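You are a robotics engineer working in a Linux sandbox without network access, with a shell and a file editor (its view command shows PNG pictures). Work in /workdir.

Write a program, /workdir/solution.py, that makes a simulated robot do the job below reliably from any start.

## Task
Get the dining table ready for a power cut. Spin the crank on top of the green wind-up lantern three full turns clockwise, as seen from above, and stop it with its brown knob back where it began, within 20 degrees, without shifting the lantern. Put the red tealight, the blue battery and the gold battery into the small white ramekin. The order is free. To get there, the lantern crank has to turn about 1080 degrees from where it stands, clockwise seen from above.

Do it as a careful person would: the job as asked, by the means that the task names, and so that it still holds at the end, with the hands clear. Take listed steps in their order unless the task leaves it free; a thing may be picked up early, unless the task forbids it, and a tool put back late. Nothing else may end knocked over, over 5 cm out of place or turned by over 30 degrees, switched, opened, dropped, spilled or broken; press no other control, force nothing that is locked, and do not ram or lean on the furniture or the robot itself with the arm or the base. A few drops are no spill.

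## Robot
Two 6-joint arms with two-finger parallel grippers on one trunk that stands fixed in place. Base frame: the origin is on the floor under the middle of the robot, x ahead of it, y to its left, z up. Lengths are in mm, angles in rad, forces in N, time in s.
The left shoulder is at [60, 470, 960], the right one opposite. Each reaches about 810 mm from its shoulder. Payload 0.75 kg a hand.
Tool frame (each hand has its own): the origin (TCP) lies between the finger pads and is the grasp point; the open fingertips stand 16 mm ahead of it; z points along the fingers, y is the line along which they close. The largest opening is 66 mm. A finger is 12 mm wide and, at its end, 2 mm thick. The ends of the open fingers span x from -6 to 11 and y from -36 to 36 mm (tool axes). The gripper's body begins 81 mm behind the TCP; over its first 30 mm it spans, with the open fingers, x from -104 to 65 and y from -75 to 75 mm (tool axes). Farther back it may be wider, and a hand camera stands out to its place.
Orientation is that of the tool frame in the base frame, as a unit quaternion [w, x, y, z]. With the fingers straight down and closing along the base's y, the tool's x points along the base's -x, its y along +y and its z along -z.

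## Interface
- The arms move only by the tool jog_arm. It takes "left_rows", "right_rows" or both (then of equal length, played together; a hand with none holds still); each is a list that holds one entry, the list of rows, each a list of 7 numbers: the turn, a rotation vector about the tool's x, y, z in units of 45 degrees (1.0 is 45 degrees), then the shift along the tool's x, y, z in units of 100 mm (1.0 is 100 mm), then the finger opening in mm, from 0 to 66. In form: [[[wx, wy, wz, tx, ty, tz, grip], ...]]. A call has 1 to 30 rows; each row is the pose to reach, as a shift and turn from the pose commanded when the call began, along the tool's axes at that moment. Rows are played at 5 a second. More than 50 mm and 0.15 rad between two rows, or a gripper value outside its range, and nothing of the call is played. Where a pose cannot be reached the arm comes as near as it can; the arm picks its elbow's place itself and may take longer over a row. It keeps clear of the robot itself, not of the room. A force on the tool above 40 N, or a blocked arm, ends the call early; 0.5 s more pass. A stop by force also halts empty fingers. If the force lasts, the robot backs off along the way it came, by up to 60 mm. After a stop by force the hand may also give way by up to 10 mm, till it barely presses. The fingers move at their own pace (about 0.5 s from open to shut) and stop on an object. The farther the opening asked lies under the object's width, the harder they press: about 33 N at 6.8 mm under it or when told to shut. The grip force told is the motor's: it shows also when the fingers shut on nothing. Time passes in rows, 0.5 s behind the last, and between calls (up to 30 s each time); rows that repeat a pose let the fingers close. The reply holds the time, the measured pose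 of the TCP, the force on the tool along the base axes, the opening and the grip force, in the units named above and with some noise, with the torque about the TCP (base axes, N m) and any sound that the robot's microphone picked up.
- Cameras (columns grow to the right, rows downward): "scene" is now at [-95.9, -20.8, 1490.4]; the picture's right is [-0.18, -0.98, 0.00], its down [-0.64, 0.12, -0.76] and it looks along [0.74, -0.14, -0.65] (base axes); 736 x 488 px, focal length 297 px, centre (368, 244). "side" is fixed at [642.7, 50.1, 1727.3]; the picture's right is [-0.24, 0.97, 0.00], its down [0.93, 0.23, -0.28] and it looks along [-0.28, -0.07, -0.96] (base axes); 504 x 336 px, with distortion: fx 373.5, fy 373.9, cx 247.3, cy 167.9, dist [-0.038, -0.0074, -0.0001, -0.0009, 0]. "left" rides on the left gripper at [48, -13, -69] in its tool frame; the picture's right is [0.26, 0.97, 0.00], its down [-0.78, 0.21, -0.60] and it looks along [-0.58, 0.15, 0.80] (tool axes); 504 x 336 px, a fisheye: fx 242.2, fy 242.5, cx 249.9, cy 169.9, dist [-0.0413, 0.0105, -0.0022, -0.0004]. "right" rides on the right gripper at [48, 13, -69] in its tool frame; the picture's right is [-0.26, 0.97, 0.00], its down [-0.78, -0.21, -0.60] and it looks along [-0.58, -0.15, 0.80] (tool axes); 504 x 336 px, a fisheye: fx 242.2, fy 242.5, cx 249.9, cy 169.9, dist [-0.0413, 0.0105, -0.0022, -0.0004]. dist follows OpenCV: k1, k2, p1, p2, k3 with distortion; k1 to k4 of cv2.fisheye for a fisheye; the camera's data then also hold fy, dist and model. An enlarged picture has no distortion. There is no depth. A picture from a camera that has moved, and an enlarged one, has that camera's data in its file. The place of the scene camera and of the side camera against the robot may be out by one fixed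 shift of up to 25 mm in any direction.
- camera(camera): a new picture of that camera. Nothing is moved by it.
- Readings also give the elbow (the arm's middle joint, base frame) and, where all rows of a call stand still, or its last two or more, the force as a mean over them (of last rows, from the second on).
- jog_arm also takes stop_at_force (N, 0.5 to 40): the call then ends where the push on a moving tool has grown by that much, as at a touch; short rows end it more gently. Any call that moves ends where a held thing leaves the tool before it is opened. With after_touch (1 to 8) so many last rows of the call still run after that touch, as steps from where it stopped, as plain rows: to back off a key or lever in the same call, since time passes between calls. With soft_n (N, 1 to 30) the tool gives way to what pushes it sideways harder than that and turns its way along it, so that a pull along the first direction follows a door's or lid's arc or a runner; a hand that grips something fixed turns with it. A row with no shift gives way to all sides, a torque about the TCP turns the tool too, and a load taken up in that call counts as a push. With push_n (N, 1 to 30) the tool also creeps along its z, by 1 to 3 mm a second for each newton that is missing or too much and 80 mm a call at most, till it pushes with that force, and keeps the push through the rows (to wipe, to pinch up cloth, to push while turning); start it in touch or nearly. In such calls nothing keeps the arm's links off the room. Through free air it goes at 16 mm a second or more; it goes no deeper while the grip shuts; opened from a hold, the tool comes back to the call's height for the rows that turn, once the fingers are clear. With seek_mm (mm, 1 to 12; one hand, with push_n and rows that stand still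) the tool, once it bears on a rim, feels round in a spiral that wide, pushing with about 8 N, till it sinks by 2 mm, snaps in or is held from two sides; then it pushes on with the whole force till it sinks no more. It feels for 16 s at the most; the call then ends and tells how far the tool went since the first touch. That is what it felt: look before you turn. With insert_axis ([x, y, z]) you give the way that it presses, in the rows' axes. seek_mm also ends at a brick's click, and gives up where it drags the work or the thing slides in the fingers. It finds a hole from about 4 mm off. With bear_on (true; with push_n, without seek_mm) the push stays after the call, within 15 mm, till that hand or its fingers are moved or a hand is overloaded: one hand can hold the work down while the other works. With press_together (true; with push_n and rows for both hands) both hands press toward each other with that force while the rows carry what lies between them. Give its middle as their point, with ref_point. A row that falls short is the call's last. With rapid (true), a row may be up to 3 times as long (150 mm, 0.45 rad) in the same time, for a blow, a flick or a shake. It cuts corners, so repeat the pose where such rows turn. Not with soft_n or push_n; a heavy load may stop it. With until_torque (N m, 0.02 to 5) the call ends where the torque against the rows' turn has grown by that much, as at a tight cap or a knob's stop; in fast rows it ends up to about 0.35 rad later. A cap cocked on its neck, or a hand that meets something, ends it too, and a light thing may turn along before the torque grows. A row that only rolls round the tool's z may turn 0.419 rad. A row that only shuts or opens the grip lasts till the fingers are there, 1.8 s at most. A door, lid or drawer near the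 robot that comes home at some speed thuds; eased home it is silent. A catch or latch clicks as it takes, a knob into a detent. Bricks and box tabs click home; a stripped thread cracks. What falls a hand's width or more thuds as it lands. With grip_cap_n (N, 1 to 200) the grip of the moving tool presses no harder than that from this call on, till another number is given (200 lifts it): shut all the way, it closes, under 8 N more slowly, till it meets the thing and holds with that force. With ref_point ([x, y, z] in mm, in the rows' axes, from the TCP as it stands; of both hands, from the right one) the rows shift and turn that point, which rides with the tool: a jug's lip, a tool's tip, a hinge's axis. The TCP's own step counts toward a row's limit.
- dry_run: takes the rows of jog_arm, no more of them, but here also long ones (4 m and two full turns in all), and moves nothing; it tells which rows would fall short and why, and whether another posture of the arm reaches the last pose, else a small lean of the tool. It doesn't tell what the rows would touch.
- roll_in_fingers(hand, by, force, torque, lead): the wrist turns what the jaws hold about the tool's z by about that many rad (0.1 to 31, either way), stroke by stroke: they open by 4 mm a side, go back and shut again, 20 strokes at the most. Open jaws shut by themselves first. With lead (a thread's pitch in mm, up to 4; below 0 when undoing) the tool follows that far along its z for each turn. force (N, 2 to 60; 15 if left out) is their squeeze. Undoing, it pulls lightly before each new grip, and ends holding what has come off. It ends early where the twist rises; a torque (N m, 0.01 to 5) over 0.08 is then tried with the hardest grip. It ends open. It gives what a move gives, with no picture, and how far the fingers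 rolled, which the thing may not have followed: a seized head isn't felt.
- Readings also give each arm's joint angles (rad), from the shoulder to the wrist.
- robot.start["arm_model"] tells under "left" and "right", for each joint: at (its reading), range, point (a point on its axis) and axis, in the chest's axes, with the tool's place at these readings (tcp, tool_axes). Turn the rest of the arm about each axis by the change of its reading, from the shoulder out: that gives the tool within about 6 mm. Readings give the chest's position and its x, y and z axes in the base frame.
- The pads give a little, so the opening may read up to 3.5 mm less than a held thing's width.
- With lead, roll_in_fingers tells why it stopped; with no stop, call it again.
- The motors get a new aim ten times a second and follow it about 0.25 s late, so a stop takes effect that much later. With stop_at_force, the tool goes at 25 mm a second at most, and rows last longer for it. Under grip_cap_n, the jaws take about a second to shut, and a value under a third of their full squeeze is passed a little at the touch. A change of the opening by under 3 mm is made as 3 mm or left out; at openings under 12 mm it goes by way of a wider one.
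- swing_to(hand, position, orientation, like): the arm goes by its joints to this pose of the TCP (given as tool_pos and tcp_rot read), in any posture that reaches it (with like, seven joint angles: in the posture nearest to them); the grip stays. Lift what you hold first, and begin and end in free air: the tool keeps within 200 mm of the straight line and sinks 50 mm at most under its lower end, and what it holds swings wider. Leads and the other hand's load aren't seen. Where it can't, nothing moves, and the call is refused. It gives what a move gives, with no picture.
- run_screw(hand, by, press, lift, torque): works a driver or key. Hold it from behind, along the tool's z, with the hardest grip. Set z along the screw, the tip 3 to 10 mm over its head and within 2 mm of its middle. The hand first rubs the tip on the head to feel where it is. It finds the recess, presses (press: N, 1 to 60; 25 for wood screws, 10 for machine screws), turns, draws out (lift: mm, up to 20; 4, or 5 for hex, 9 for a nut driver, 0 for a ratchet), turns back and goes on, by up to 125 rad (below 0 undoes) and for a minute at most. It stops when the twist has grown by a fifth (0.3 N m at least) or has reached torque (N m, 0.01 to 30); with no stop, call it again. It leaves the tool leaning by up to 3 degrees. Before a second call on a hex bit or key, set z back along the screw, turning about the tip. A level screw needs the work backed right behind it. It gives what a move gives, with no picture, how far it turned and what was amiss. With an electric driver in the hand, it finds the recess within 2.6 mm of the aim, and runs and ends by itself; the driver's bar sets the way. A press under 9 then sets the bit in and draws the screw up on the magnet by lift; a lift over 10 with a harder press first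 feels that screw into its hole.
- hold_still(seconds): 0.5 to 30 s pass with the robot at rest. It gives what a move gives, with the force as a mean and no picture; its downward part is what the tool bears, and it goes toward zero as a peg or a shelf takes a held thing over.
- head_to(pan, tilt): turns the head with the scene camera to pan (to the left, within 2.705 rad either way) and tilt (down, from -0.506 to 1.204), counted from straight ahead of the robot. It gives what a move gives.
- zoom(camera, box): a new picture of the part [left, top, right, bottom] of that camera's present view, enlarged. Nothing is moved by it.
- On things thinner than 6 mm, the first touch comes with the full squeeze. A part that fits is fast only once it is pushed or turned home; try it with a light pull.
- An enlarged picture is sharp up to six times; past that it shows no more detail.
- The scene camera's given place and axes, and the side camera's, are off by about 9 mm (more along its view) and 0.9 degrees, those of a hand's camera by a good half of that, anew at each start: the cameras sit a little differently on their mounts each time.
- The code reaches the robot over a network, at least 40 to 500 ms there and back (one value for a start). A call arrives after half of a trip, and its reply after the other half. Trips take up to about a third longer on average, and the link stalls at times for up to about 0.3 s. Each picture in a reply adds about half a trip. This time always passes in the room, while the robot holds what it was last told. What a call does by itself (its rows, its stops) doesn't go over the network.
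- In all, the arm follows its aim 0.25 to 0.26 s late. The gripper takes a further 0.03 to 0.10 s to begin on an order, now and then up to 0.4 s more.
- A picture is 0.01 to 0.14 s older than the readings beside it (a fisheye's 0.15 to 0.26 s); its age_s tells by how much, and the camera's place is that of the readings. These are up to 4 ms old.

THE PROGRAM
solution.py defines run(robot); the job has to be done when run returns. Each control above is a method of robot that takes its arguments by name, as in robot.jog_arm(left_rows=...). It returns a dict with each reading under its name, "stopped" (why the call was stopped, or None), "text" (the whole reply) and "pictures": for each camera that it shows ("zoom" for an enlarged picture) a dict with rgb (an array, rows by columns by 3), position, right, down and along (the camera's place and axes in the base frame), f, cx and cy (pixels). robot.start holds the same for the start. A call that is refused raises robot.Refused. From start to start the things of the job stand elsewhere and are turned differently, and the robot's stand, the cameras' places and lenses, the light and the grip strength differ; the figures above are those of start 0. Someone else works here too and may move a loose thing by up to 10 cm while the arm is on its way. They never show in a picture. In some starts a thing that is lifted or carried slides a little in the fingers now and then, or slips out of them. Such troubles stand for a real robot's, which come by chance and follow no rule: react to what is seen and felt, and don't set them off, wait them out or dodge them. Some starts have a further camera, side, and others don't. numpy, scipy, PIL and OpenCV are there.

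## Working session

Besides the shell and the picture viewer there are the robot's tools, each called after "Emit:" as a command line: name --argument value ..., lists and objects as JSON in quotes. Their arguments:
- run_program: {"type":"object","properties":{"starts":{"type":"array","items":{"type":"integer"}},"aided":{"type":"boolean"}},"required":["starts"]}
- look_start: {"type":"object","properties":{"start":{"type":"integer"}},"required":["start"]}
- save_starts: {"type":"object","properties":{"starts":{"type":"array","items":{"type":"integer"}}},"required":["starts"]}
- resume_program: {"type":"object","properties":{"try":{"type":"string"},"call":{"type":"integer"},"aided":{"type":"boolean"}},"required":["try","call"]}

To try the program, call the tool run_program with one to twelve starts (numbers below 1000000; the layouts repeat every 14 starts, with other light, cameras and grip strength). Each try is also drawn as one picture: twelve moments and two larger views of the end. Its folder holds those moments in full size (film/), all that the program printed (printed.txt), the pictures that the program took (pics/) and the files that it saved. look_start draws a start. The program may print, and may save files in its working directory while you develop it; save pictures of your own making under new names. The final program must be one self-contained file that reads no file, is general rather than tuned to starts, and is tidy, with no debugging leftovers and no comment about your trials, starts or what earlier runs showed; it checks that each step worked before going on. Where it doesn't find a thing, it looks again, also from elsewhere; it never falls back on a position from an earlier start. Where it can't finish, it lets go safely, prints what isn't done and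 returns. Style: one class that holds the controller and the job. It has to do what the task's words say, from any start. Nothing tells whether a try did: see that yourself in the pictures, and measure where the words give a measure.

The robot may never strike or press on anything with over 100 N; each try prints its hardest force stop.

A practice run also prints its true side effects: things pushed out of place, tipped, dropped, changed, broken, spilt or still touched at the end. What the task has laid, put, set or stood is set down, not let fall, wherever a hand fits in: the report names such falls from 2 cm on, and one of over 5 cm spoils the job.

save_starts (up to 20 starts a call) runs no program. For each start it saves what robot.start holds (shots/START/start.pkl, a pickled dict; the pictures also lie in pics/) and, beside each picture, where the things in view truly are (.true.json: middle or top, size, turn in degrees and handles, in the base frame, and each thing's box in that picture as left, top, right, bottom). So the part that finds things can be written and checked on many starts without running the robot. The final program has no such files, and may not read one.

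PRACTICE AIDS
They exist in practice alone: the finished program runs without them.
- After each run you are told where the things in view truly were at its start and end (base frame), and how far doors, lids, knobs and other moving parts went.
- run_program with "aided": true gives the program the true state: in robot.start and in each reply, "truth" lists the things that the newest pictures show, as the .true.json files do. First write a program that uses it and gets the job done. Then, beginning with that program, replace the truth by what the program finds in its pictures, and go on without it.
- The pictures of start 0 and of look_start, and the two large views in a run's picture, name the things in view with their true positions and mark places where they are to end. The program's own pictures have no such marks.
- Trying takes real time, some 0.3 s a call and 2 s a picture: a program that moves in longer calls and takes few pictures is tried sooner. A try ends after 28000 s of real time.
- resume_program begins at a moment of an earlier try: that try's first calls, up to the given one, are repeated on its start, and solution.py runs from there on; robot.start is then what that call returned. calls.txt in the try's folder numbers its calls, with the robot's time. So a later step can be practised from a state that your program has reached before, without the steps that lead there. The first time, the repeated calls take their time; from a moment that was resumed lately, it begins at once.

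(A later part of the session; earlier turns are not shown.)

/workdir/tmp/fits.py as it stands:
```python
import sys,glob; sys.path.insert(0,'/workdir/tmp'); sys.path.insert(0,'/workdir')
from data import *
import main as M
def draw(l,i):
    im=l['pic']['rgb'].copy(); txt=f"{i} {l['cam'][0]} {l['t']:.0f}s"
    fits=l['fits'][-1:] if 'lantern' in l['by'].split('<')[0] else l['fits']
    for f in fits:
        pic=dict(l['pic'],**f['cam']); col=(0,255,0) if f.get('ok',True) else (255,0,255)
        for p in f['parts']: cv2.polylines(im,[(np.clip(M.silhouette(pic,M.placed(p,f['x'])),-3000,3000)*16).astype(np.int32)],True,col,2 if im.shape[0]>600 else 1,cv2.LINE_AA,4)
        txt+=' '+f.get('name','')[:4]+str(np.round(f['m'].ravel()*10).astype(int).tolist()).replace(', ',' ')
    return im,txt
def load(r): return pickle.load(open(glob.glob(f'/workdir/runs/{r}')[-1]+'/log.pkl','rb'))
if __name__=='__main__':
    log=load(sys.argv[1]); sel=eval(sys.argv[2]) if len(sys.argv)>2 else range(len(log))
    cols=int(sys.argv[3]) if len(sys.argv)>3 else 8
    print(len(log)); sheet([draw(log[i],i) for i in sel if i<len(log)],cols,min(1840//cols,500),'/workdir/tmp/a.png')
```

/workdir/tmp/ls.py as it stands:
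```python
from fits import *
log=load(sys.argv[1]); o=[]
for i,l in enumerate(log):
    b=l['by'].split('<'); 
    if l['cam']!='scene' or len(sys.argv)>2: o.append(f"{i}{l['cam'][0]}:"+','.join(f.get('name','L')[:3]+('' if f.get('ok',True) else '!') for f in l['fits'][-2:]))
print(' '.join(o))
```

```bash
cd /workdir; sed -n 460,900p main.py
```

```text
        mirror = -1 if hand == "left" else 1
        q = np.delete(self.now[hand + "_joint angles"], 2) * (mirror, 1, 1, mirror, 1, mirror)
        return q + (0, self.bend, -self.bend, 0, 0, 0) + self.offset[hand]

    def pose(self, hand):
        return self.tool_at(hand, self.posture(hand))

    def tool_at(self, hand, q):
        upper = rot_z(q[0]) @ rot_y(q[1])
        fore = upper @ rot_y(q[2])
        R = fore @ rot_z(q[3]) @ rot_y(q[4]) @ rot_z(q[5])
        return self.shoulder[hand] + self.links @ [upper[:, 2], fore[:, 2], R[:, 2]], R

    def joints(self, hand, p, R, reach=600):
        """The elbow-up posture for a pose of the tool, or None if the joints don't allow it."""
        upper, fore, tool = self.links
        wrist = p - tool * R[:, 2] - self.shoulder[hand]
        d = norm(wrist)
        if not 200 < d < reach:
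            return None
        line, azimuth = np.arctan2(norm(wrist[:2]), wrist[2]), np.arctan2(wrist[1], wrist[0])
        a = line - np.arccos((upper ** 2 + d ** 2 - fore ** 2) / (2 * upper * d))
        b = line + np.arccos((fore ** 2 + d ** 2 - upper ** 2) / (2 * fore * d))
        M = (rot_z(azimuth) @ rot_y(b)).T @ R
        q = np.array([azimuth, a, b - a, np.arctan2(M[1, 2], M[0, 2]), np.arccos(np.clip(M[2, 2], -1, 1)),
                      np.arctan2(M[2, 1], -M[2, 0])])
        return q if 0.17 < q[4] < 2.1 and max(abs(q[3]), abs(q[5])) < 2.95 else None

    def level_posture(self, hand, tips, heading):
        """The posture, camera up and wrist bent only sideways, with the fingertips' middle there and that heading."""
        azimuth = np.radians(self.bearing(hand, tips))
        q = np.array([azimuth, 1.0, 0.9, np.pi / 2, heading - azimuth, np.pi / 2])
        free = [0, 1, 2, 4, 5]

        def miss(q):
            p, R = self.tool_at(hand, q)
            return np.r_[p + R @ (5, 0, 16) - tips, 100 * R[2, 1], 100 * (np.arctan2(R[1, 2], R[0, 2]) - heading)]

        for _ in range(12):
            r = miss(q)
            if np.abs(r).max() < 0.02:
                return q if q[2] > 0 else None
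            J = np.array([(miss(q + e) - r) / 1e-4 for e in np.eye(6)[free] * 1e-4]).T
            q[free] -= np.clip(np.linalg.lstsq(J, r, rcond=None)[0], -0.3, 0.3)
        return None

    def bearing(self, hand, point):
        d = point[:3] - self.shoulder[hand]
        return np.degrees(np.arctan2(d[1], d[0]))

    def nearer_hand(self, point):
        return min(HANDS, key=lambda h: norm(point[:3] - self.shoulder[h]))

    def beside_lantern(self, angle, distance):
        """A place on the table, in that direction from the lantern."""
        return np.r_[self.where["lantern"][:2], self.table] + rot_z(np.radians(angle)) @ (distance, 0, 0)

    def clearance(self, hand, q, apart_from=None, table=False, give=0):
        """The least gap between the forearm, the hand with its load, and the known things.
        All but the lantern may be brushed aside by give."""
        p, R = self.tool_at(hand, q)
        parts = [finger_points(self.grip[hand]), GRIPPER_BODY] + ([self.load()] if self.held else [])
        elbow = self.shoulder[hand] + self.links[0] * (rot_z(q[0]) @ rot_y(q[1]))[:, 2]
        forearm = np.linspace(p - self.links[2] * R[:, 2], elbow, 8)
        points = np.vstack([p + np.vstack(parts) @ R.T, forearm])
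        thickness = np.r_[np.zeros(len(points) - 8), np.full(8, 35)]
        gaps = [points[:, 2] - self.table] if table and self.table else [np.full(len(points), 1e3)]
        for name, x in self.where.items():
            if name != apart_from:
                top = x[2] + {"lantern": 64, "ramekin": 1}.get(name, 8)
                radius = THINGS[name]["radius"] - give * (name != "lantern")
                out, over = norm(points[:, :2] - x[:2], axis=1) - radius, points[:, 2] - top
                gaps.append(np.hypot(np.maximum(out, 0), np.maximum(over, 0)) + np.minimum(np.maximum(out, over), 0))
        return (np.array(gaps) - thickness).min()

    def load(self):
        """Points on the held thing, in the tool frame."""
        return self.held["middle"] + THINGS[self.held["name"]]["body"] @ self.held["axes"].T

    # ------------------------------------------------------------ motion

    def aim_for(self, hand, q):
        """The command that lets the soft joints come to rest at q."""
        falling = self.falling[hand]
        lag = self.lag[hand][falling, range(6)]
        lag[1] += falling[1] * 1e-4 * (self.links[0] * np.sin(q[1]) + self.links[1] * np.sin(q[1] + q[2]))
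        return q - self.offset[hand] - lag

    def take_control(self, hand):
        """Commands the arm to where it is, so that later rows start from a known pose."""
        self.settle()
        self.sent[hand] = self.aim_for(hand, self.posture(hand))
        p, R = self.tool_at(hand, self.sent[hand])
        x, y, z, w = Rotation.from_matrix(R).as_quat()
        self.now = self.robot.swing_to(hand=hand, position=p.tolist(), orientation=[w, x, y, z],
                                       like=self.now[hand + "_joint angles"])

    def jog(self, hand, aims, **options):
        p0, R0 = self.tool_at(hand, self.sent[hand])
        rows = [np.r_[rotvec(R0.T @ R) / (np.pi / 4), R0.T @ (p - p0) / 100, self.grip[hand]].tolist()
                for p, R in (self.tool_at(hand, q) for q in aims)]
        self.now = self.robot.jog_arm(**{hand + "_rows": [rows]}, **options)
        self.sent[hand] = aims[-1]
        if self.now["stopped"] or "out of reach" in self.now["text"]:
            raise RuntimeError(f"the {hand} arm stopped: {self.now['stopped'] or 'out of reach'}")

    def set_grip(self, hand, opening):
        self.grip[hand] = opening
        self.jog(hand, [self.sent[hand]] * 2, grip_cap_n=GRIP_N)

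    def follow(self, hand, path):
        """Takes the arm through these postures."""
        if any(q is None for q in path):
            raise RuntimeError(f"the {hand} arm can't take a pose on its way")
        mark, aims = self.posture(hand), [self.sent[hand]]
        for q in path:
            moved = np.abs(q - mark) > (0.0008, 0.0008, 0.0015, 0.004, 0.003, 0.004)
            self.falling[hand] = np.where(moved, q < mark, self.falling[hand]).astype(int)
            mark = np.where(moved, q, mark)
            aim = self.aim_for(hand, q)
            (p0, R0), (p1, R1) = self.tool_at(hand, aims[-1]), self.tool_at(hand, aim)
            n = int(max(norm(p1 - p0) / 45, norm(rotvec(R0.T @ R1)) / 0.14)) + 1
            aims += list(np.linspace(aims[-1], aim, n + 1)[1:])
        del aims[0]
        while aims:
            # A call shouldn't end with the wrist straight, where its two rolling joints line up.
            n = len(aims) if len(aims) <= 30 else max(range(15, 31), key=lambda n: (abs(aims[n - 1][4]) > 0.15, n))
            self.jog(hand, aims[:n])
            del aims[:n]

    def straight(self, hand, p, R, step):
        p0, R0 = self.pose(hand)
        w = rotvec(R0.T @ R)
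        n = int(max(norm(p - p0) / step, norm(w) / 0.08)) + 1
        return [self.joints(hand, p0 + (p - p0) * s, R0 @ turn(w * s)) for s in np.linspace(0, 1, n + 1)[1:]]

    def move(self, hand, p, R, step=10.0, within=np.inf):
        """A slow, straight move through free air, from whose miss the joints' lag is learnt."""
        for _ in range(3):
            start, path = self.posture(hand), self.straight(hand, p, R, step)
            self.follow(hand, path)
            miss = np.clip(self.posture(hand) - path[-1], -0.006, 0.006)
            self.lag[hand][self.falling[hand], range(6)] += 0.5 * miss * (np.abs(path[-1] - start) > 0.002)
            if norm((self.pose(hand)[0] - p) * (1, 1, 0.3)) < within:
                return

    def lower(self, hand, p, R):
        """A slow, straight move that may end on a touch."""
        try:
            self.follow(hand, self.straight(hand, p, R, 5))
        except RuntimeError:
            self.take_control(hand)
            if norm(self.pose(hand)[0] - p) > 12:
                raise

    def touch_down(self, hand, p, R):
        """Lowers the fingertips to p and on, till they rest lightly on the table. Gives where that is."""
        for goal in p - np.outer(range(-4, 17, 4), UP):
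            before = self.pose(hand)[0][2]
            self.lower(hand, goal, R)
            height = self.pose(hand)[0][2]
            if height - goal[2] > (3 if before - height < 2 else 7):
                break
        p = np.r_[p[:2], height]
        self.lower(hand, p - 2 * UP, R)
        return p

    @staticmethod
    def sweep(*stops):
        path = []
        for a, b in zip(stops, stops[1:]):
            n = int(np.abs((b - a) / (0.06, 0.06, 0.08, 0.13, 0.13, 0.13)).max()) + 1
            path += list(np.linspace(a, b, n + 1)[1:])
        return path

    def low_way(self, hand, goal, radius):
        """A way for a load: low till it nears the goal, and straight but for a bend round the lantern."""
        (p0, R0), (p1, R1) = self.pose(hand), self.tool_at(hand, goal)
        w, path = rotvec(R0.T @ R1), []
        for s in np.linspace(0, 1, int(max(norm(p1 - p0) / 18, norm(w) / 0.08)) + 2):
            p = p0 + (p1 - p0) * s
            out = (p - self.where["lantern"][:3]) * (1, 1, 0)
            p += unit(out) * np.clip(radius - norm(out), 0, 400 * min(s, 1 - s))
            p[2] = max(min(p[2], p0[2]), p1[2] - 0.6 * max(norm((p - p1)[:2]) - 85, 0))
            path.append(self.joints(hand, p, R0 @ turn(w * s)))
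        return path

    def travel(self, hand, goal):
        """Goes to a posture by the lowest route that keeps clear."""
        if goal is None:
            raise RuntimeError(f"the {hand} arm can't reach its goal")

        def gap(path):
            return min(self.clearance(hand, q, table=True) for q in path)

        start, lift = self.posture(hand), np.array([0, -1, 0, 0, 0, 0])
        ways = [self.low_way(hand, goal, radius) for radius in (0, 135, 155, 175, 195) if self.held]
        routes = [way for way in ways if all(q is not None for q in way) and np.abs(np.diff(way, axis=0)).max() < 0.5]
        routes += [self.sweep(start, goal)]
        routes += [self.sweep(start, start + by * lift, goal + by * lift, goal) for by in (0.1, 0.2, 0.3, 0.45, 0.6)]
        wanted = min(gap([start, goal]) - 4, 20 if self.held else 45)
        self.follow(hand, next((path for path in routes if gap(path) >= wanted), None) or max(routes, key=gap))

    def park(self, hand):
        side = 1 if hand == "left" else -1
        goal = self.joints(hand, self.shoulder[hand] + (260, -60 * side, 110), rot_z(-0.23 * side) @ rot_y(np.pi))
        if np.abs(goal - self.posture(hand)).max() > 0.15:
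            self.travel(hand, goal)

    def back_off(self, hand, gap):
        """Lifts the hand if it is nearer than gap to anything, and bends the wrist its usual way."""
        start, (p, R) = self.posture(hand), self.pose(hand)
        if self.clearance(hand, start, table=True) > gap and start[4] > 0.3:
            return
        path = self.straight(hand, p + 70 * unit(UP - R[:, 2]), R, 8)
        if R[2, 2] > -0.5 or any(q is None for q in path):
            lifted = start - (0, 0.15, 0, 0, 0, 0)
            bent = np.r_[lifted[:4], max(lifted[4], 0.5), lifted[5]]
            path = list(np.linspace(start, lifted, 8)[1:]) + self.sweep(lifted, bent)
        self.follow(hand, path)

    def withdraw(self, hand):
        self.back_off(hand, 60)
        self.park(hand)

    def hover(self, hand, point, distance):
        """Points the hand at a place from that far above it."""
        def cost(plan):
            q, pitch = plan
            return 30 * pitch ** 2 + 2 * q[5] ** 2 + 0.02 * max(50 - self.clearance(hand, q), 0) ** 2

        frames = tool_frames(self.bearing(hand, point) + np.arange(-60, 61, 20), range(0, 61, 5), [0])
        plans = [(self.joints(hand, point - distance * R[:, 2], R, 585), pitch) for R, pitch, _ in frames]
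        self.travel(hand, min((p for p in plans if p[0] is not None), key=cost, default=[None])[0])

    # ------------------------------------------------------------ seeing

    def corrected(self, camera, pic):
        """The picture with its camera's place and colours put right. While the colour cast is unknown, each new try
        assumes another."""
        guess = np.exp((0, -0.12, 0.12, -0.24, 0.24)[self.tries % 5] * np.array([1, 0, -1]))
        gains = self.gains.get(camera, guess)
        return carried(dict(pic, rgb=pic["rgb"] * gains, gains=gains), self.camera_shift.get(camera, 0), np.eye(3))

    def zoom(self, camera, centre, radius):
        """An enlarged picture of a place, with its camera's corrected data and a mask of what the fingers hide.
        For a hand's camera, the place and the data are in the tool frame."""
        view = self.camera[camera]
        size = np.array(view["rgb"].shape[1::-1]) - 1
        half = min(view["f"] * np.arctan(radius / norm(centre - view["position"])), size.min() / 2)
        middle = np.clip(project(view, centre)[0], half, size - half)
        box = [int(v) for v in (*(middle - half), *(middle + half))]
        pic, fingers = self.robot.zoom(camera=camera, box=box)["pictures"]["zoom"], []
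        if camera in HANDS:
            p, R = self.read_pose(camera)
            pic = carried(pic, -R.T @ p, R.T)
            if camera in self.camera_shift:
                fingers = [finger(self.now[camera + "_width"], side, 62) for side in (1, -1)]
        pic = self.corrected(camera, pic)
        return dict(pic, hidden=fill(pic, fingers, 6))

    def settle(self):
        self.now = self.robot.hold_still(seconds=0.5)

    def look(self, camera, centre, radius):
        """An enlarged picture of a place in the base frame."""
        if camera not in HANDS:
            return self.zoom(camera, centre, radius)
        self.settle()
        p, R = self.pose(camera)
        return carried(self.zoom(camera, R.T @ (centre - p), radius), p, R)

    def look_at_fingers(self, hand):
        self.settle()
        return self.zoom(hand, 12 * UP, 52)

    def calibrate_camera(self, hand):
        """Finds from the look of the fingers where the hand's camera truly sits. The pictures from several places
        are merged by their brightest pixels, which leaves the dark fingers on a bright ground."""
        self.camera_shift.pop(hand, None)
        self.set_grip(hand, 44)
        side, pictures = 1 if hand == "left" else -1, []
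        for angle in (95 + 9 * self.tries, 120 + 9 * self.tries):
            self.hover(hand, self.beside_lantern(side * angle, 200), 130)
            pictures.append(self.look_at_fingers(hand))
        self.hover(hand, self.where["ramekin"][:3], 85)
        pictures.append(self.look_at_fingers(hand))
        pic = dict(pictures[0], rgb=np.max([p["rgb"] for p in pictures], 0))
        match, shift = fit_fingers(pic, self.now[hand + "_width"])
        if match < 0.96 - 0.01 * self.tries:
            raise RuntimeError(f"the {hand} fingers don't show clearly")
        self.camera_shift[hand] = -shift

    def calibrate_arm(self, hand, x, same_place=False):
        """Refines the joints' offsets by a sighting of a thing that stands upright (and, if so told, where it stood
        at the sighting before). Gives the thing's pose under the new offsets."""
        sightings = self.sightings[hand]
        p, R = self.pose(hand)
        visit = sightings[-1][0] if same_place else len(sightings)
        sightings.append((visit, self.posture(hand) - self.offset[hand], R.T @ (x[:3] - p), R.T @ axes_of(x)[:, 2]))
        visits = np.array([s[0] for s in sightings])

        def misses(offset):
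            poses = [self.tool_at(hand, s[1] + offset) for s in sightings]
            places = np.array([p + R @ s[2] for (p, R), s in zip(poses, sightings)])
            leans = np.array([(R @ s[3])[:2] for (_, R), s in zip(poses, sightings)])
            spread = places - [places[visits == v].mean(0) for v in visits]
            strangeness = np.degrees(offset) / (1.2, 1, 1.6, 3.5, 3, 3.5)
            return np.r_[spread.ravel(), np.degrees(leans).ravel() / 0.8, strangeness]

        self.offset[hand] = least_squares(misses, self.offset[hand], loss="soft_l1", f_scale=1.5, x_scale=0.01).x
        p1, R1 = self.pose(hand)
        return np.r_[p1 + R1 @ R.T @ (x[:3] - p), 0, 0, x[5] + np.degrees(rotvec(R1 @ R.T)[2])]

    def guises(self, name):
        """How the thing may look from above: a tealight that has gone astray from the fingers may lie upside down."""
        astray = name == "red tealight" and name in self.lifted and name not in self.contents
        return [name, "overturned tealight"] if astray else [name]

    def see(self, camera, name, x, slack):
        """The pose of a thing that is expected within slack of x, and the picture; None if it isn't seen."""
        shape, by_hand = THINGS[name], camera in HANDS
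        pic = self.look(camera, x[:3], shape["radius"] + 8 + slack)
        if self.held and by_hand:
            p, R = self.pose(camera)
            pic["hidden"] |= fill(pic, [p + self.load() @ R.T], 6)
        doubt = (15, 15, 15, 3, 3, 15) if by_hand else (15, 15, 0.1, 0.3, 0.3, 15)
        if name == "ramekin":
            seen = fit_rim(pic, x, slack, slack * by_hand, doubt)
            if seen is not None:
                self.gains[camera] = np.clip(pic["gains"] * white_balance(pic, seen), 0.7, 1.4)
            return seen, pic
        for guise in self.guises(name):
            for guess in [align(pic, colour_of(guise, pic)[0], [shape["mark"]], x, slack), *spot(pic, guise, x[2])[:3]]:
                guess = at_height(pic, guess, x[2])
                if name in BATTERIES and bare_end_evidence(pic, guess) < 0:
                    guess = reversed_battery(guess)
                seen = fit_mark(pic, guise, guess, doubt)
                if seen is not None and abs(seen[2] - x[2]) < 25 + slack / 2:
                    return seen, pic
        return None, pic

    def see_ramekin(self, hand, slack=27):
        seen, _ = self.see(hand, "ramekin", self.where["ramekin"], slack)
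        if seen is None:
            raise RuntimeError(f"the {hand} hand doesn't see the ramekin")
        x = self.where["ramekin"] = self.calibrate_arm(hand, seen)
        self.table_for[hand] = x[2] - THINGS["ramekin"]["height"]
        return x

    def see_lantern(self, camera, x, slack, swing, doubt=(15, 15, 15, 3, 3, 15)):
        return fit_lantern(self.look(camera, x[:3] - 25 * UP, 95 + slack), x, slack, swing, doubt)

    def find_lantern(self):
        """Turns the head till it shows the lantern, whose size tells its distance and so the table's height."""
        for pan, tilt in ((0, 0.85), (0, 0.6), (0.6, 0.8), (-0.6, 0.8)):
            self.robot.head_to(pan=pan, tilt=tilt)
            self.camera["scene"] = self.robot.camera(camera="scene")["pictures"]["scene"]
            pic = self.corrected("scene", self.camera["scene"])
            for pixels in patches(colour_of("lantern", pic)[0], 9)[:5]:
                depth = pic["f"] * 2 * THINGS["lantern"]["radius"] / (np.ptp(pixels[:, 0]) + 4)
                top = pic["position"] + depth * rays(pic, (pixels.min(0) + pixels.max(0)) / 2)[0] + 85 * UP
                offset = top - self.shoulder[self.nearer_hand(top)]
                if norm(offset) > 1000 or offset[2] > 200:
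                    continue
                x = self.see_lantern("scene", np.r_[top, 0, 0, 0], 70, 180, (60, 60, 60, 1, 1, 15))
                if x is not None:
                    self.where["lantern"] = x * (1, 1, 1, 0, 0, 1)
                    self.table = x[2] - THINGS["lantern"]["height"]
                    return
        raise RuntimeError("the lantern isn't seen")

    def find_in(self, camera, pic, name):
        """Checks the likely patches of a wide picture closely, and gives the pose of the one that is the thing."""
        covers = [placed(np.vstack([LANTERN_BASE, LANTERN_CAP]), self.where["lantern"])]
        if name != "ramekin":
            covers.append(placed(lathe((RAMEKIN_MOUTH, 0), (RAMEKIN_FLOOR, -RAMEKIN_DEPTH)), self.where["ramekin"]))
        if camera not in HANDS:
            covers += [p + np.vstack([finger_points(66), GRIPPER_BODY]) @ R.T for p, R in map(self.pose, HANDS)]
        pic = dict(pic, hidden=pic["hidden"] | fill(pic, covers))
        level = self.table + THINGS[name]["height"]
        for rough in [x for guise in self.guises(name) for x in spot(pic, guise, level)[:6]]:
            reach = norm(rough[:3] - self.shoulder[self.nearer_hand(rough)])
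            if reach > 850 or norm(rough[:2] - self.where["lantern"][:2]) > WORK_RADIUS:
                continue
            x, close = self.see(camera, name, rough, 27)
            if x is None or (name in LOOSE and self.in_ramekin(x)):
                continue
            if name not in BATTERIES or vivid_sleeve(close, x):
                return x
        return None

    def survey(self):
        """Parks the arms and finds afresh, with the head's camera, the ramekin and what lies outside it."""
        for hand in HANDS:
            self.park(hand)
        wide = self.look("scene", self.beside_lantern(0, 0), 420)
        for name in ("ramekin", *LOOSE):
            x = self.find_in("scene", wide, name)
            self.where.pop(name, None)
            if x is not None:
                self.where[name] = x
            elif name == "ramekin":
                self.search(name)

    def search(self, name):
        """Seeks a thing with the hands' cameras, all round the lantern."""
        for angle in (180, 130, 70, 20, -20, -70, -130):
            place = self.beside_lantern(angle + 7 * self.tries, 180)
            hand = self.nearer_hand(place)
            self.park(HANDS[hand == "left"])
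            self.hover(hand, place, 240)
            x = self.find_in(hand, self.look(hand, place, 300), name)
            if x is not None:
                self.where[name] = x
                return self.park(hand)
        raise RuntimeError(f"the {name} isn't seen")

    # ------------------------------------------------------------ filling the ramekin

    def in_ramekin(self, x):
        return norm(x[:2] - self.where["ramekin"][:2]) < RAMEKIN_MOUTH

    def strain(self, hand, p, R):
        """A cost of stretching the arm: near its full length, the joints' friction reads as a large force."""
        return (0.2 + 0.1 * self.tries) * max(norm(p - self.links[2] * R[:, 2] - self.shoulder[hand]) - 565, 0)

    def grasp_point(self, name, R):
        """Where in the tool frame the thing's middle comes to lie when the fingertips reach just down to the table."""
        tips = finger(THINGS[name]["width"] + 4, 1, 0)
        lowest = (np.vstack([tips, tips * (1, -1, 1)]) - (2, 0, 16)) @ R[2]
        return np.array([2, 0, 16 + (THINGS[name]["height"] - 0.5 + lowest.min()) / R[2, 2]])

    def plan_grasp(self, hand, name, x):
        """The cost and the orientation of the best grasp. It leans about as the arm will have to at the ramekin."""
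        far = norm(self.where["ramekin"][:2] - self.shoulder[hand][:2])
        release = np.arcsin(np.clip((far - 575) / self.links[2], 0, 0.5))
        lean = release * (0.7 if name in BATTERIES else 0.9) + 0.1 * (self.tries // 2)
        yaws, rolls = ((x[5], x[5] + 180), range(-28, 29, 4)) if name in BATTERIES else (range(0, 360, 10), (-7, 0, 7))
        best = np.inf, None
        for R, pitch, roll in tool_frames(yaws, range(-45, 51, 5), rolls):
```

```bash
cd /workdir; sed -n 900,1300p main.py
```

```text
        for R, pitch, roll in tool_frames(yaws, range(-45, 51, 5), rolls):
            cost = 30 * (pitch - lean) ** 2 + 80 * roll ** 2 + 35 * release ** 2
            if cost > best[0] or (GRIPPER_BODY - self.grasp_point(name, R)).dot(R[2]).min() < 0:
                continue
            postures = [self.joints(hand, x[:3] - s * R[:, 2], R, 588) for s in (9, 50, 95)]
            if any(q is None for q in postures):
                continue
            gap = min(self.clearance(hand, q, apart_from=name, give=min(3 * self.tries, 15)) for q in postures)
            cost += 0.4 * postures[0][5] ** 2 + 0.03 * max(22 - gap, 0) ** 2 + self.strain(hand, x[:3] - 9 * R[:, 2], R)
            if gap > 2 and cost < best[0]:
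                best = cost, R
        return best

    def hand_for(self, name):
        return min(HANDS, key=lambda hand: self.plan_grasp(hand, name, self.where[name])[0])

    def close_in(self, hand, name, x):
        """Brings the open fingers just above the thing, following it if it is moved. Gives its pose and the tool's."""
        near, evidence = False, 0
        for _ in range(8):
            if near:
                self.move(hand, x[:3] - R @ (2, 0, 38), R)
            else:
                R = self.plan_grasp(hand, name, x)[1]
                if R is None:
                    raise RuntimeError(f"the {hand} hand finds no grasp on the {name}")
                self.travel(hand, self.joints(hand, x[:3] - 95 * R[:, 2], R))
            seen, pic = self.see(hand, name, x, 12 if near else 30)
            if seen is None and near and self.tries > 2:
                return x, R
            if seen is None:
                raise RuntimeError(f"the {name} isn't where it was")
            level = self.table_for[hand] + THINGS[name]["height"]
            seen = at_height(pic, seen, level + np.clip(0.35 * (seen[2] - level), -3, 6))
            twist = wrapped(seen[5] - x[5], 180) if name in BATTERIES else 0
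            if name in BATTERIES and abs(wrapped(seen[5] - x[5])) > 90:
                seen = reversed_battery(seen)
            moved = norm(seen[:3] - x[:3]) > (10 if near else 25) or abs(twist) > 15
            if name in BATTERIES:
                evidence = bare_end_evidence(pic, seen) + (0 if moved else evidence)
                if evidence < 0:
                    seen, evidence = reversed_battery(seen), -evidence
            x = self.where[name] = seen
            R = rot_z(np.radians(twist)) @ R
            if near and not moved:
                return x, R
            near = not moved
        raise RuntimeError(f"the {name} doesn't stay in its place")

    def holds(self, hand, name):
        return -5 < self.now[hand + "_width"] - THINGS[name]["width"] < 3

    def pick(self, hand, name):
        self.set_grip(hand, THINGS[name]["width"] + 15)
        x, R = self.close_in(hand, name, self.where[name])
        middle = self.grasp_point(name, R)
        self.move(hand, x[:3] - R @ (middle + 14 * UP), R, within=2)
        p = self.touch_down(hand, x[:3] - R @ middle, R)
        self.held = dict(hand=hand, name=name, middle=middle, axes=R.T @ axes_of(x), source=(p, R))
        del self.where[name]
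        self.lifted.add(name)
        self.set_grip(hand, 0)
        if not self.holds(hand, name):
            raise RuntimeError(f"the fingers missed the {name}")
        self.move(hand, p + LIFT * unit(UP - R[:, 2]), R)

    def check_load(self, hand):
        """Makes sure that the thing is still held, and sees how it sits in the fingers."""
        held = self.held
        pic = self.look_at_fingers(hand)
        if not self.holds(hand, held["name"]):
            raise RuntimeError(f"the {held['name']} has slipped")
        x = fit_mark(pic, held["name"], np.r_[held["middle"], 0, 0, 0], (6, 0.5, 2, 1, 5, 1), held["axes"], slide=14)
        if x is not None:
            held.update(middle=x[:3], axes=axes_of(x) @ held["axes"])

    def ramekin_relief(self):
        """The heights, from the rim, that hand and load must stay above: a 1 mm grid about the ramekin's middle."""
        grid = np.stack(np.mgrid[-100:101, -100:101], -1)
        relief = np.interp(norm(grid, axis=-1) + 3, (RAMEKIN_FLOOR - 1, RAMEKIN_MOUTH), (-RAMEKIN_DEPTH, 2))
        for name, x in self.contents.items():
            along, across = np.moveaxis(np.abs((grid - x[:2]) @ rot_z(np.radians(x[5]))[:2, :2]), -1, 0)
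            if self.held["name"] not in BATTERIES:
                covered, top = True, 7.3
            elif name in BATTERIES:
                # A battery rolls aside when its flank is touched, so only its ridge counts.
                covered, top = (along < 26) & (across < 4), 7
            else:
                covered, top = np.hypot(along, across) < 20, 7.5
            relief = np.where(covered, np.maximum(relief, x[2] + top), relief)
        return relief

    def misplacement(self, spots, length):
        """A cost for each spot in the ramekin: the batteries belong side by side, and the tealight on both."""
        across, others = unit(np.cross(UP, length))[:2], list(self.contents.values())
        if self.held["name"] not in BATTERIES:
            return 0.2 * norm(spots - np.mean([x[:2] for x in others] or 0, 0), axis=1) ** 2
        if not others:
            return 0.2 * (np.abs(spots @ across) - 13) ** 2
        askew = wrapped(np.degrees(np.arctan2(length[1], length[0])) - others[0][5], 180)
        return 0.02 * askew ** 2 + 0.2 * np.maximum(15 - np.abs((spots - others[0][:2]) @ across), 0) ** 2

    def plan_release(self, hand):
        """The pose of the tool that brings the load lowest into the ramekin, level and clear of the wall."""
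        name, middle, axes = (self.held[k] for k in ("name", "middle", "axes"))
        rim, relief, now = self.where["ramekin"][:3], self.ramekin_relief(), self.posture(hand)
        points = np.vstack([self.load(), finger_points(THINGS[name]["width"] + 6)]) - middle
        spots = np.array([s for s in itertools.product(range(-15, 16, 3), repeat=2) if norm(s) < 16])
        best = np.inf, None, None
        for R, pitch, roll in tool_frames(range(0, 360, 10), range(-35, 41, 5), range(-28, 29, 7)):
            slope = np.degrees(abs(np.arcsin(R[2] @ axes[:, 0])) if name in BATTERIES
                               else np.arccos(min(R[2] @ axes[:, 2], 1)))
            if slope > 30 or self.joints(hand, rim - 25 * UP - R @ middle, R, 595) is None:
                continue
            around = points @ R.T
            cells = np.clip(np.round(spots[:, None] + around[:, :2]).astype(int) + 100, 0, 200)
            heights = (relief[cells[..., 0], cells[..., 1]] - around[:, 2]).max(1) + 2
            leaning = 0.01 * slope ** 2 + 4 * (pitch ** 2 + roll ** 2)
            costs = heights + leaning + self.misplacement(spots, R @ axes[:, 0])
            k = costs.argmin()
            p = rim + np.r_[spots[k], heights[k]] - R @ middle
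            cost = costs[k] + self.strain(hand, p, R)
            postures = [self.joints(hand, at, R, 586) for at in (p, self.above_rim(p, R))] if cost < best[0] else [None]
            if all(q is not None for q in postures):
                gap = self.clearance(hand, postures[0], apart_from="ramekin")
                cost += 1.5 * norm((postures[0] - now)[3:]) + 0.03 * max(25 - gap, 0) ** 2
                if cost < best[0]:
                    best = cost, p, R
        if best[1] is None:
            raise RuntimeError(f"the {hand} hand doesn't reach into the ramekin")
        return best[1:]

    def above_rim(self, p, R):
        """The place on the way to a release from which the load clears the rim."""
        way = unit(UP - R[:, 2])
        lowest = p[2] + (np.vstack([self.load(), finger_points(self.grip[self.held["hand"]])]) @ R[2]).min()
        return p + way * (self.where["ramekin"][2] + 18 - lowest) / way[2]

    def place(self, hand):
        """Sets the load down in the ramekin. Gives its pose, from the middle of the rim."""
        p, R = self.plan_release(hand)
        for _ in range(4):
            above, turned = self.above_rim(p, R), R
            self.travel(hand, self.joints(hand, above, R))
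            self.see_ramekin(hand)
            self.check_load(hand)
            p, R = self.plan_release(hand)
            if norm(self.above_rim(p, R) - self.pose(hand)[0]) < 25 and norm(rotvec(R.T @ turned)) < 0.4:
                break
        else:
            raise RuntimeError("the ramekin doesn't stay in its place")
        above = self.above_rim(p, R)
        self.move(hand, above, R, within=2)
        self.lower(hand, p, R)
        length = R @ self.held["axes"][:, 0]
        middle = p + R @ self.held["middle"] - self.where["ramekin"][:3]
        self.let_go()
        self.move(hand, above, R, step=8)
        return np.r_[middle, 0, 0, np.degrees(np.arctan2(length[1], length[0]))]

    def let_go(self):
        (hand, name), self.held = (self.held["hand"], self.held["name"]), None
        self.set_grip(hand, np.clip(self.now[hand + "_width"], THINGS[name]["width"], 60) + 6)

    def nudge_in(self, hand, point):
        """Pushes what lies on the ramekin's rim at that point inwards, with the shut fingers."""
        rim = self.where["ramekin"][:3]
        tips = [rim + r * unit((point - rim) * (1, 1, 0)) + h * UP for r, h in ((72, 45), (72, 5), (28, 5), (28, 45))]
        self.set_grip(hand, 0)
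        frames = tool_frames(self.bearing(hand, rim) + np.array([0, 40, -40, 80, -80]), range(0, 46, 9), (0, 12, -12))
        for R, _, _ in sorted(frames, key=lambda frame: frame[0][2, 2]):
            postures = [self.joints(hand, tip - 16 * R[:, 2], R, 586) for tip in tips]
            if all(q is not None and self.clearance(hand, q, apart_from="ramekin") > 12 for q in postures):
                self.travel(hand, postures[0])
                for tip in tips[1:]:
                    self.move(hand, tip - 16 * R[:, 2], R, step=5)
                return

    def inspect(self, hand, name, expected):
        """Looks into the ramekin and notes how the contents lie. Tells whether the thing shows there."""
        self.set_grip(hand, CRANK_OPENING)
        self.hover(hand, self.where["ramekin"][:3], 75)
        rim = np.r_[self.see_ramekin(hand)[:3], 0, 0, 0]
        for other, x in {**self.contents, name: expected}.items():
            if other in BATTERIES:
                x = np.r_[x[:2], THINGS[other]["height"] - RAMEKIN_DEPTH, x[3:]]
            seen, pic = self.see(hand, other, rim + x, 25)
            mouth, top = (area_of(pic, [ring], rim) for ring in (lathe((RAMEKIN_MOUTH, 0)), THINGS["ramekin"]["mark"]))
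            shown = colour_of(other, pic)[0] & top
            if (shown & ~mouth).sum() > 40 * pixels_per_mm(pic, rim[:3]) ** 2:
                self.where.pop(other, None)
                self.contents.pop(other, None)
                self.nudge_in(hand, on_level(pic, np.argwhere(shown)[:, ::-1], rim[2] + 10).mean(0))
                raise RuntimeError(f"the {other} lay on the rim")
            if seen is not None and self.in_ramekin(seen):
                seen = at_height(pic, seen, (rim + x)[2])
                ways = (seen, reversed_battery(seen)) if other in BATTERIES else (seen,)
                self.contents[other] = min(ways, key=lambda way: norm((way - rim)[:2])) - rim
            elif shown.sum() > 100 * pixels_per_mm(pic, (rim + x)[:3]) ** 2:
                self.contents[other] = x
        self.park(hand)
        return name in self.contents

    def put_away(self, name):
        self.survey()
        self.contents.pop(name, None)
        if name in self.lifted or name not in self.where:
            if self.inspect(self.nearer_hand(self.where["ramekin"]), name, np.array([0, 0, -20, 0, 0, 0])):
                self.where.pop(name, None)
                return
        if name not in self.where:
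            self.search(name)
        hand = self.hand_for(name)
        self.pick(hand, name)
        laid = self.place(hand)
        if not self.inspect(hand, name, laid):
            self.survey()
            if name in self.where:
                raise RuntimeError(f"the {name} lies outside the ramekin")
            self.contents[name] = laid
            print(f"The {name} was set down in the ramekin and isn't seen outside, but its colour doesn't show inside.")

    # ------------------------------------------------------------ winding the lantern

    def knob_posture(self, hand, x, stance, rise=0.0):
        """A stance is the knob's angle, the hand's yaw, and the knob's place ahead of and left of the fingertips."""
        angle, yaw, ahead, left = stance
        heading = np.radians(self.bearing(hand, x) + yaw)
        knob = placed(np.array([CRANK, 0, 46 + rise]), np.r_[x[:3], 0, 0, angle])
        return self.level_posture(hand, knob - rot_z(heading) @ (ahead, left, 0), heading)

    def stance(self, hand, x, angle, side, press):
        """The stance nearest to that of STROKES which the arm reaches, with the finger that far into the knob."""
        def made(yaw, ahead):
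            beside = np.sqrt(KNOB_RADIUS ** 2 - ahead ** 2) if ahead > 0 else KNOB_RADIUS + 0.085 * ahead
            left = beside - CRANK_OPENING / 2 - press * np.cos(np.radians(yaw)) ** 2
            return np.array([angle, side * yaw, ahead, side * left])

        def reached(yaw, ahead):
            q = self.knob_posture(hand, x, made(yaw, ahead))
            return q is not None and q[2] > 0.6

        course = wrapped(side * (angle - 90 - self.bearing(hand, x)) - 90) + 90
        courses, yaws, aheads = STROKES[side]
        wanted, ahead = np.interp(course, courses, yaws), np.interp(course, courses, aheads)
        while ahead < -4 and not reached(0, ahead):
            ahead += 1
        if reached(wanted, ahead):
            return made(wanted, ahead)
        yaw = 0.0
        for step in wanted / 2 ** np.arange(1, 8):
            if reached(yaw + step, ahead):
                yaw += step
        return made(yaw, ahead)

    def stroke(self, hand, x, side, rest, end):
        """Pushes the knob round to the angle end with the inside of one finger. Gives the new stance of rest."""
        def between(a, b, rise):
            n = int(np.abs((b - a) / (6, 4, 6, 9)).max()) + 1
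            return [self.knob_posture(hand, x, s, rise) for s in np.linspace(a, b, n + 1)[1:]]

        angles = np.linspace(x[5] + 2, end, int(abs(x[5] + 2 - end) / 6) + 2)
        pushes = [self.stance(hand, x, angle, side, 4) for angle in angles]
        behind, off = self.stance(hand, x, x[5] + 8, side, -8), self.stance(hand, x, end, side, -14)
        after = np.array([end, -12, -6, 0])
        # The finger sinks a little as it pushes, so that its friction presses the lantern down.
        path = [self.knob_posture(hand, x, s, rise) for s, rise in zip(pushes, np.linspace(5, -2, len(pushes)))]
        self.follow(hand, between(rest, behind, 5) + path + between(pushes[-1], off, -2) + between(off, after, -2))
        return after

    def measure_lantern(self, hand):
        """Views the lantern from three sides, which also calibrates the arm for the postures of the winding."""
        x = self.where["lantern"]
        for k, (yaw, back, up) in enumerate(((15, 110, 85), (35, 50, 90), (-35, 50, 90))):
            heading = np.radians(self.bearing(hand, x) + yaw * (1 - 0.08 * self.tries))
            tips = x[:3] + rot_z(heading) @ (-back - 3 * self.tries, 0, up + 3 * self.tries)
            self.travel(hand, self.level_posture(hand, tips, heading))
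            seen = self.see_lantern(hand, x, 25 if k else 45, 40 if k else 180)
            if seen is None:
                raise RuntimeError(f"the {hand} hand doesn't see the lantern")
            x = self.where["lantern"] = self.calibrate_arm(hand, seen, same_place=k > 0)
        if self.knob is None:
            self.knob, self.knob_goal = x[5], x[5] - WINDING
        self.knob += wrapped(x[5] - self.knob)
        return np.r_[x[:5], self.knob]

    def wind(self):
        self.find_lantern()
        hand = self.nearer_hand(self.where["lantern"])
        self.set_grip(hand, CRANK_OPENING)
        x = self.measure_lantern(hand)
        rest = np.array([x[5], 15, -10, 0])
        self.travel(hand, self.knob_posture(hand, x, rest, 45))
        self.follow(hand, [self.knob_posture(hand, x, rest, rise) for rise in (36, 27, 18, 9, 2)])
        last = {side: self.knob_goal + 5 for side in STROKES}       # aimed short at first, then by what is missing
        for _ in range(16):
            if x[5] < self.knob_goal + 6:
                break
            phase = (self.bearing(hand, x) + 180 - x[5]) % 360      # 0 with the knob nearest to the shoulder
            side = -1 if 80 <= phase < 260 else 1
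            end = max(x[5] - ((98 if side > 0 else 278) - phase) % 360, last[side])
            self.knob = (x[5] + end) / 2
            rest = self.stroke(hand, x, side, rest, end)
            seen = self.see_lantern(hand, np.r_[x[:5], end], 0, 45, (6, 6, 1.5, 0.3, 0.3, 15))
            if seen is None or abs(seen[5] - end) > 30:
                raise RuntimeError("the knob didn't follow the finger")
            x = np.r_[(x[:2] + seen[:2]) / 2, x[2:5], seen[5]]
            self.knob = x[5]
            if end == last[side]:
                last[side] -= x[5] - self.knob_goal
        self.follow(hand, [self.knob_posture(hand, x, rest, rise) for rise in (9, 18, 27, 36, 45)])
        self.withdraw(hand)
        self.wound = abs(self.knob - self.knob_goal) < 17
        if self.knob > self.knob_goal and not self.wound:
            raise RuntimeError("the crank is short of its three turns")

    # ------------------------------------------------------------ the job

    def prepare(self):
        """Finds the lantern and the ramekin, and brings both arms and the head's camera to agree on the ramekin."""
        for hand in HANDS:
            self.take_control(hand)
            self.park(hand)
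        self.find_lantern()
        self.survey()
        before, by_hand = self.where["ramekin"], []
        for hand in HANDS:
            self.calibrate_camera(hand)
            by_hand.append(self.see_ramekin(hand, 54)[:3])
            self.park(hand)
        self.survey()
        after = self.where["ramekin"]
        if norm(after[:3] - before[:3]) > 10:
            raise RuntimeError("the ramekin has been moved")
        shift = np.mean(by_hand, 0) - after[:3]
        self.camera_shift["scene"] += shift
        self.table += shift[2]
        for x in self.where.values():
            x[:3] += shift

    def recover(self):
        """Sets down what is held where it came from, and parks the arms."""
        for hand in HANDS:
            self.take_control(hand)
        if self.held:
            hand, (p, R) = self.held["hand"], self.held["source"]
            if self.now[hand + "_width"] > 6 and norm(self.pose(hand)[0] - p) > 10:
                self.back_off(hand, 12)
                self.travel(hand, self.joints(hand, p + 64 * unit(UP - R[:, 2]), R))
                self.lower(hand, p, R)
            self.let_go()
        for hand in HANDS:
            self.withdraw(hand)

    def attempt(self, step, *arguments):
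        """Tries a step several times, clearing up after each failure. Tells whether it worked."""
        for self.tries in range(8):
            if not self.tidy:
                break
            try:
                step(*arguments)
                return True
            except (RuntimeError, self.robot.Refused) as trouble:
                print("Trouble:", trouble)
            self.tidy = any(self.recovers() for _ in range(5))
        return False

    def recovers(self):
        try:
            self.recover()
            return True
        except (RuntimeError, self.robot.Refused) as trouble:
            print("Trouble while clearing up:", trouble)
            return False

    def fill_order(self):
        """The batteries go below the tealight, and first the one whose arm has to stretch farther to the ramekin."""
        def stretch(name):
            return norm(self.where["ramekin"][:3] - self.shoulder[self.hand_for(name)]) if name in self.where else 0

        return sorted(BATTERIES, key=stretch, reverse=True) + ["red tealight"]

    def check_table(self):
        """Puts away whatever still, or again, lies outside the ramekin."""
        self.survey()
        for name in LOOSE:
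            if name in self.where or name not in self.contents:
                self.put_away(name)

    def run(self):
        if self.attempt(self.prepare):
            for name in self.fill_order():
                self.attempt(self.put_away, name)
            self.attempt(self.wind)
            self.attempt(self.check_table)
        undone = [f"the {name} isn't seen in the ramekin" for name in LOOSE
                  if name in self.where or name not in self.contents]
        undone += [] if self.wound else ["the crank doesn't stand at three full turns"]
        print("Not done: " + "; ".join(undone) if undone else "Done.")
```

```bash
cd /workdir/tmp; python ls.py 040_start17141 all | tail -50; cat t26.py; cat ../quiet.py
```

```text
0s:L,L 1s: 2s:L 3s:blu 4s:gol 5s:red 6l: 7l: 8l:L,L 9l:L 10r: 11r: 12r:L,L 13r:L 14s: 15s:L 16s:blu 17s:gol 18s:red 19s: 20s:L 21s:blu 22s:gol 23s:red 24r:blu 25r:blu 26r:L 27r:blu 28r:L 29r:blu 30s: 31s:L 32s:gol 33s:red 34l:gol 35l:gol 36l:L 37l:gol 38l:L 39l:blu 40l:gol 41s: 42s:L 43s:red 44l:red 45l:red! 46s: 47s:L 48s:red 49l:red 50l:red 51l:L 52l:red 53l:L 54l:blu 55l:gol! 56l:red 57s:L,L 58l:L,L 59l:L,L 60l:L,L 61l:L,L 62l:L,L 63s:L,L 64l:L,L 65l:L,L 66l:L,L 67l:L,L 68l:L,L 69s:L,L 70l:L,L 71l:L,L 72l:L,L 73l:L,L 74l:L,L 75s:L,L 76l:L,L 77l:L,L 78l:L,L 79s: 80s:L
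from fits import *
import os
from multiprocessing import Pool
cv2.setNumThreads(1)
def P(l,f):
    sh=l['pic']['rgb'].shape[:2]
    return dict(l['pic'],**f['cam'],hidden=np.unpackbits(f['hidden'])[:sh[0]*sh[1]].reshape(sh)>0)
def job(d):
    if not os.path.exists(d+'/log.pkl'): return []
    log=pickle.load(open(d+'/log.pkl','rb')); out=[]
    for i,l in enumerate(log):
        if not l['fits']: continue
        f=l['fits'][-1]; b=l['by']
        if 'name' not in f and len(f['parts'])==2 and b.startswith('see<') and f['m'][0,0]>0.6:
            pic=P(l,f); c=M.log_colours(pic)
            ring=M.area_of(pic,[M.lathe((42.3,0))],f['x'])&~M.area_of(pic,[M.lathe((39.5,0))],f['x'])
            wood=M.area_of(pic,[M.lathe((70,0))],f['x'])&~M.area_of(pic,[M.lathe((55,0))],f['x'])
            out.append((d.split('/')[-1],i,l['cam'],'rim',*[np.median((c[0]-c[1])[a]) for a in (ring,wood)],*[np.median((c[2]-c[1])[a]) for a in (ring,wood)],np.median(c[1][ring])))
        if b.startswith('see_lantern') and len(f['parts'])==3:
            pic=P(l,f); c=M.log_colours(pic); x=f['x']
            cap=M.area_of(pic,[M.LANTERN_CAP,M.KNOB],x); kn=M.area_of(pic,[M.KNOB],x)
            out.append((d.split('/')[-1],i,l['cam'],'lan',M.share(M.colour_of('lantern',pic)[0],cap),M.share(M.colour_of('knob',pic)[0],kn),np.percentile((c[1]-c[0])[cap],35),np.percentile((c[1]-c[2])[cap],35),np.percentile((c[0]-c[1])[kn],25)))
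    return out
if __name__=='__main__':
    O=sum(Pool(2).map(job,sorted(glob.glob('/workdir/runs/03[1-9]_start*'))),[]); pickle.dump(O,open('t26.pkl','wb'))


# ======== development hooks
import pickle, time
np.set_printoptions(precision=1, suppress=True, linewidth=200)
LOG = []; _fit = fit; _fit_mark = fit_mark
def I(v): return str(np.round(np.asarray(v, float)).astype(int).tolist()).replace(' ', '')
def fit(pic, parts, x, *a, **k):
    y, m = _fit(pic, parts, x, *a, **k)
    if LOG[-1]['by'].startswith('look_at_fingers<calib'): LOG[-1]['pic']=dict(LOG[-1]['pic'],rgb=raw(pic))
    LOG[-1]['fits'].append(dict(x0=np.array(x, float), x=y.copy(), m=m, parts=[p for p, _ in parts], cam={k: pic[k] for k in ('position', 'right', 'down', 'along')}, hidden=np.packbits(pic['hidden'])))
    return y, m
def raw(pic): return np.round(pic['rgb'] / pic['gains']).astype(np.uint8)
_fit_rim = fit_rim
def fit_rim(pic, *a):
    y = _fit_rim(pic, *a); F = LOG[-1]['fits']; F[:] = [dict(max(F[1::2], key=lambda f: 2 * f['m'][0, 0] + f['m'][1, 0]), ok=y is not None)]; return y
def fit_mark(pic, name, *a, **k):
    y = _fit_mark(pic, name, *a, **k); LOG[-1]['fits'][-1].update(name=name, ok=y is not None); return y
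NOTES = open('notes.txt', 'w')
def note(*a, **k): print(*a, **k, file=NOTES, flush=True)
class Dev(PowerCut):
    def zoom(self, camera, centre, radius):
        import inspect as _i
        pic = super().zoom(camera, centre, radius)
        LOG.append(dict(pic=dict(pic, hidden=None, rgb=raw(pic)), cam=camera, fits=[], by='<'.join(f.function for f in _i.stack()[1:7] if f.function != 'look'), t=self.now['time_s'], truth=self.now.get('truth'),
                        q=self.posture(camera) if camera in HANDS else None, pose=self.pose(camera) if camera in HANDS else None, width=self.now.get(camera + '_width')))
        return pic
    def prepare(self):
        super().prepare(); note('table', I([self.table, *self.table_for.values()]), *[I(100 * np.log(g[::2])) for g in self.gains.values()])
    def close_in(self, hand, name, x):
        n = len(LOG); y, R = super().close_in(hand, name, x)
        note(name[:4], hand[0], 'n%d' % (len(LOG) - n), I(np.degrees(np.arcsin(R[2, :2]))), end=' '); return y, R
    def let_go(self):
        h = self.held['hand']; p, R = self.pose(h); m = p + R @ self.held['middle'] - self.where['ramekin'][:3]
        note('w%.0f' % self.now[h + '_width'], 'rel', I(m + (0, 0, 32.8)), I(np.degrees(np.arcsin(R[2, :2]))), end=' '); super().let_go()
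    def touch_down(self, hand, p, R):
        q = super().touch_down(hand, p, R); note('td%.0f F%s' % ((q - p)[2], I(self.now[hand + '_contact_force'])), end=' '); return q
    def inspect(self, hand, name, x):
        ok = super().inspect(hand, name, x); note('in', *[I(v[[0, 1, 2, 5]] + (0, 0, 32.8, 0)) for v in self.contents.values()]); return ok
    def stroke(self, hand, x, side, rest, end):
        note(f'{self.knob_goal + 1080 - x[5]:.0f}', end=' '); return super().stroke(hand, x, side, rest, end)
    def wind(self):
        super().wind(); note(f'({self.knob_goal + 1080 - self.knob:.0f})')
def run(robot):
    try: Dev(robot).run()
    finally: pickle.dump(LOG, open('log.pkl', 'wb'))
```

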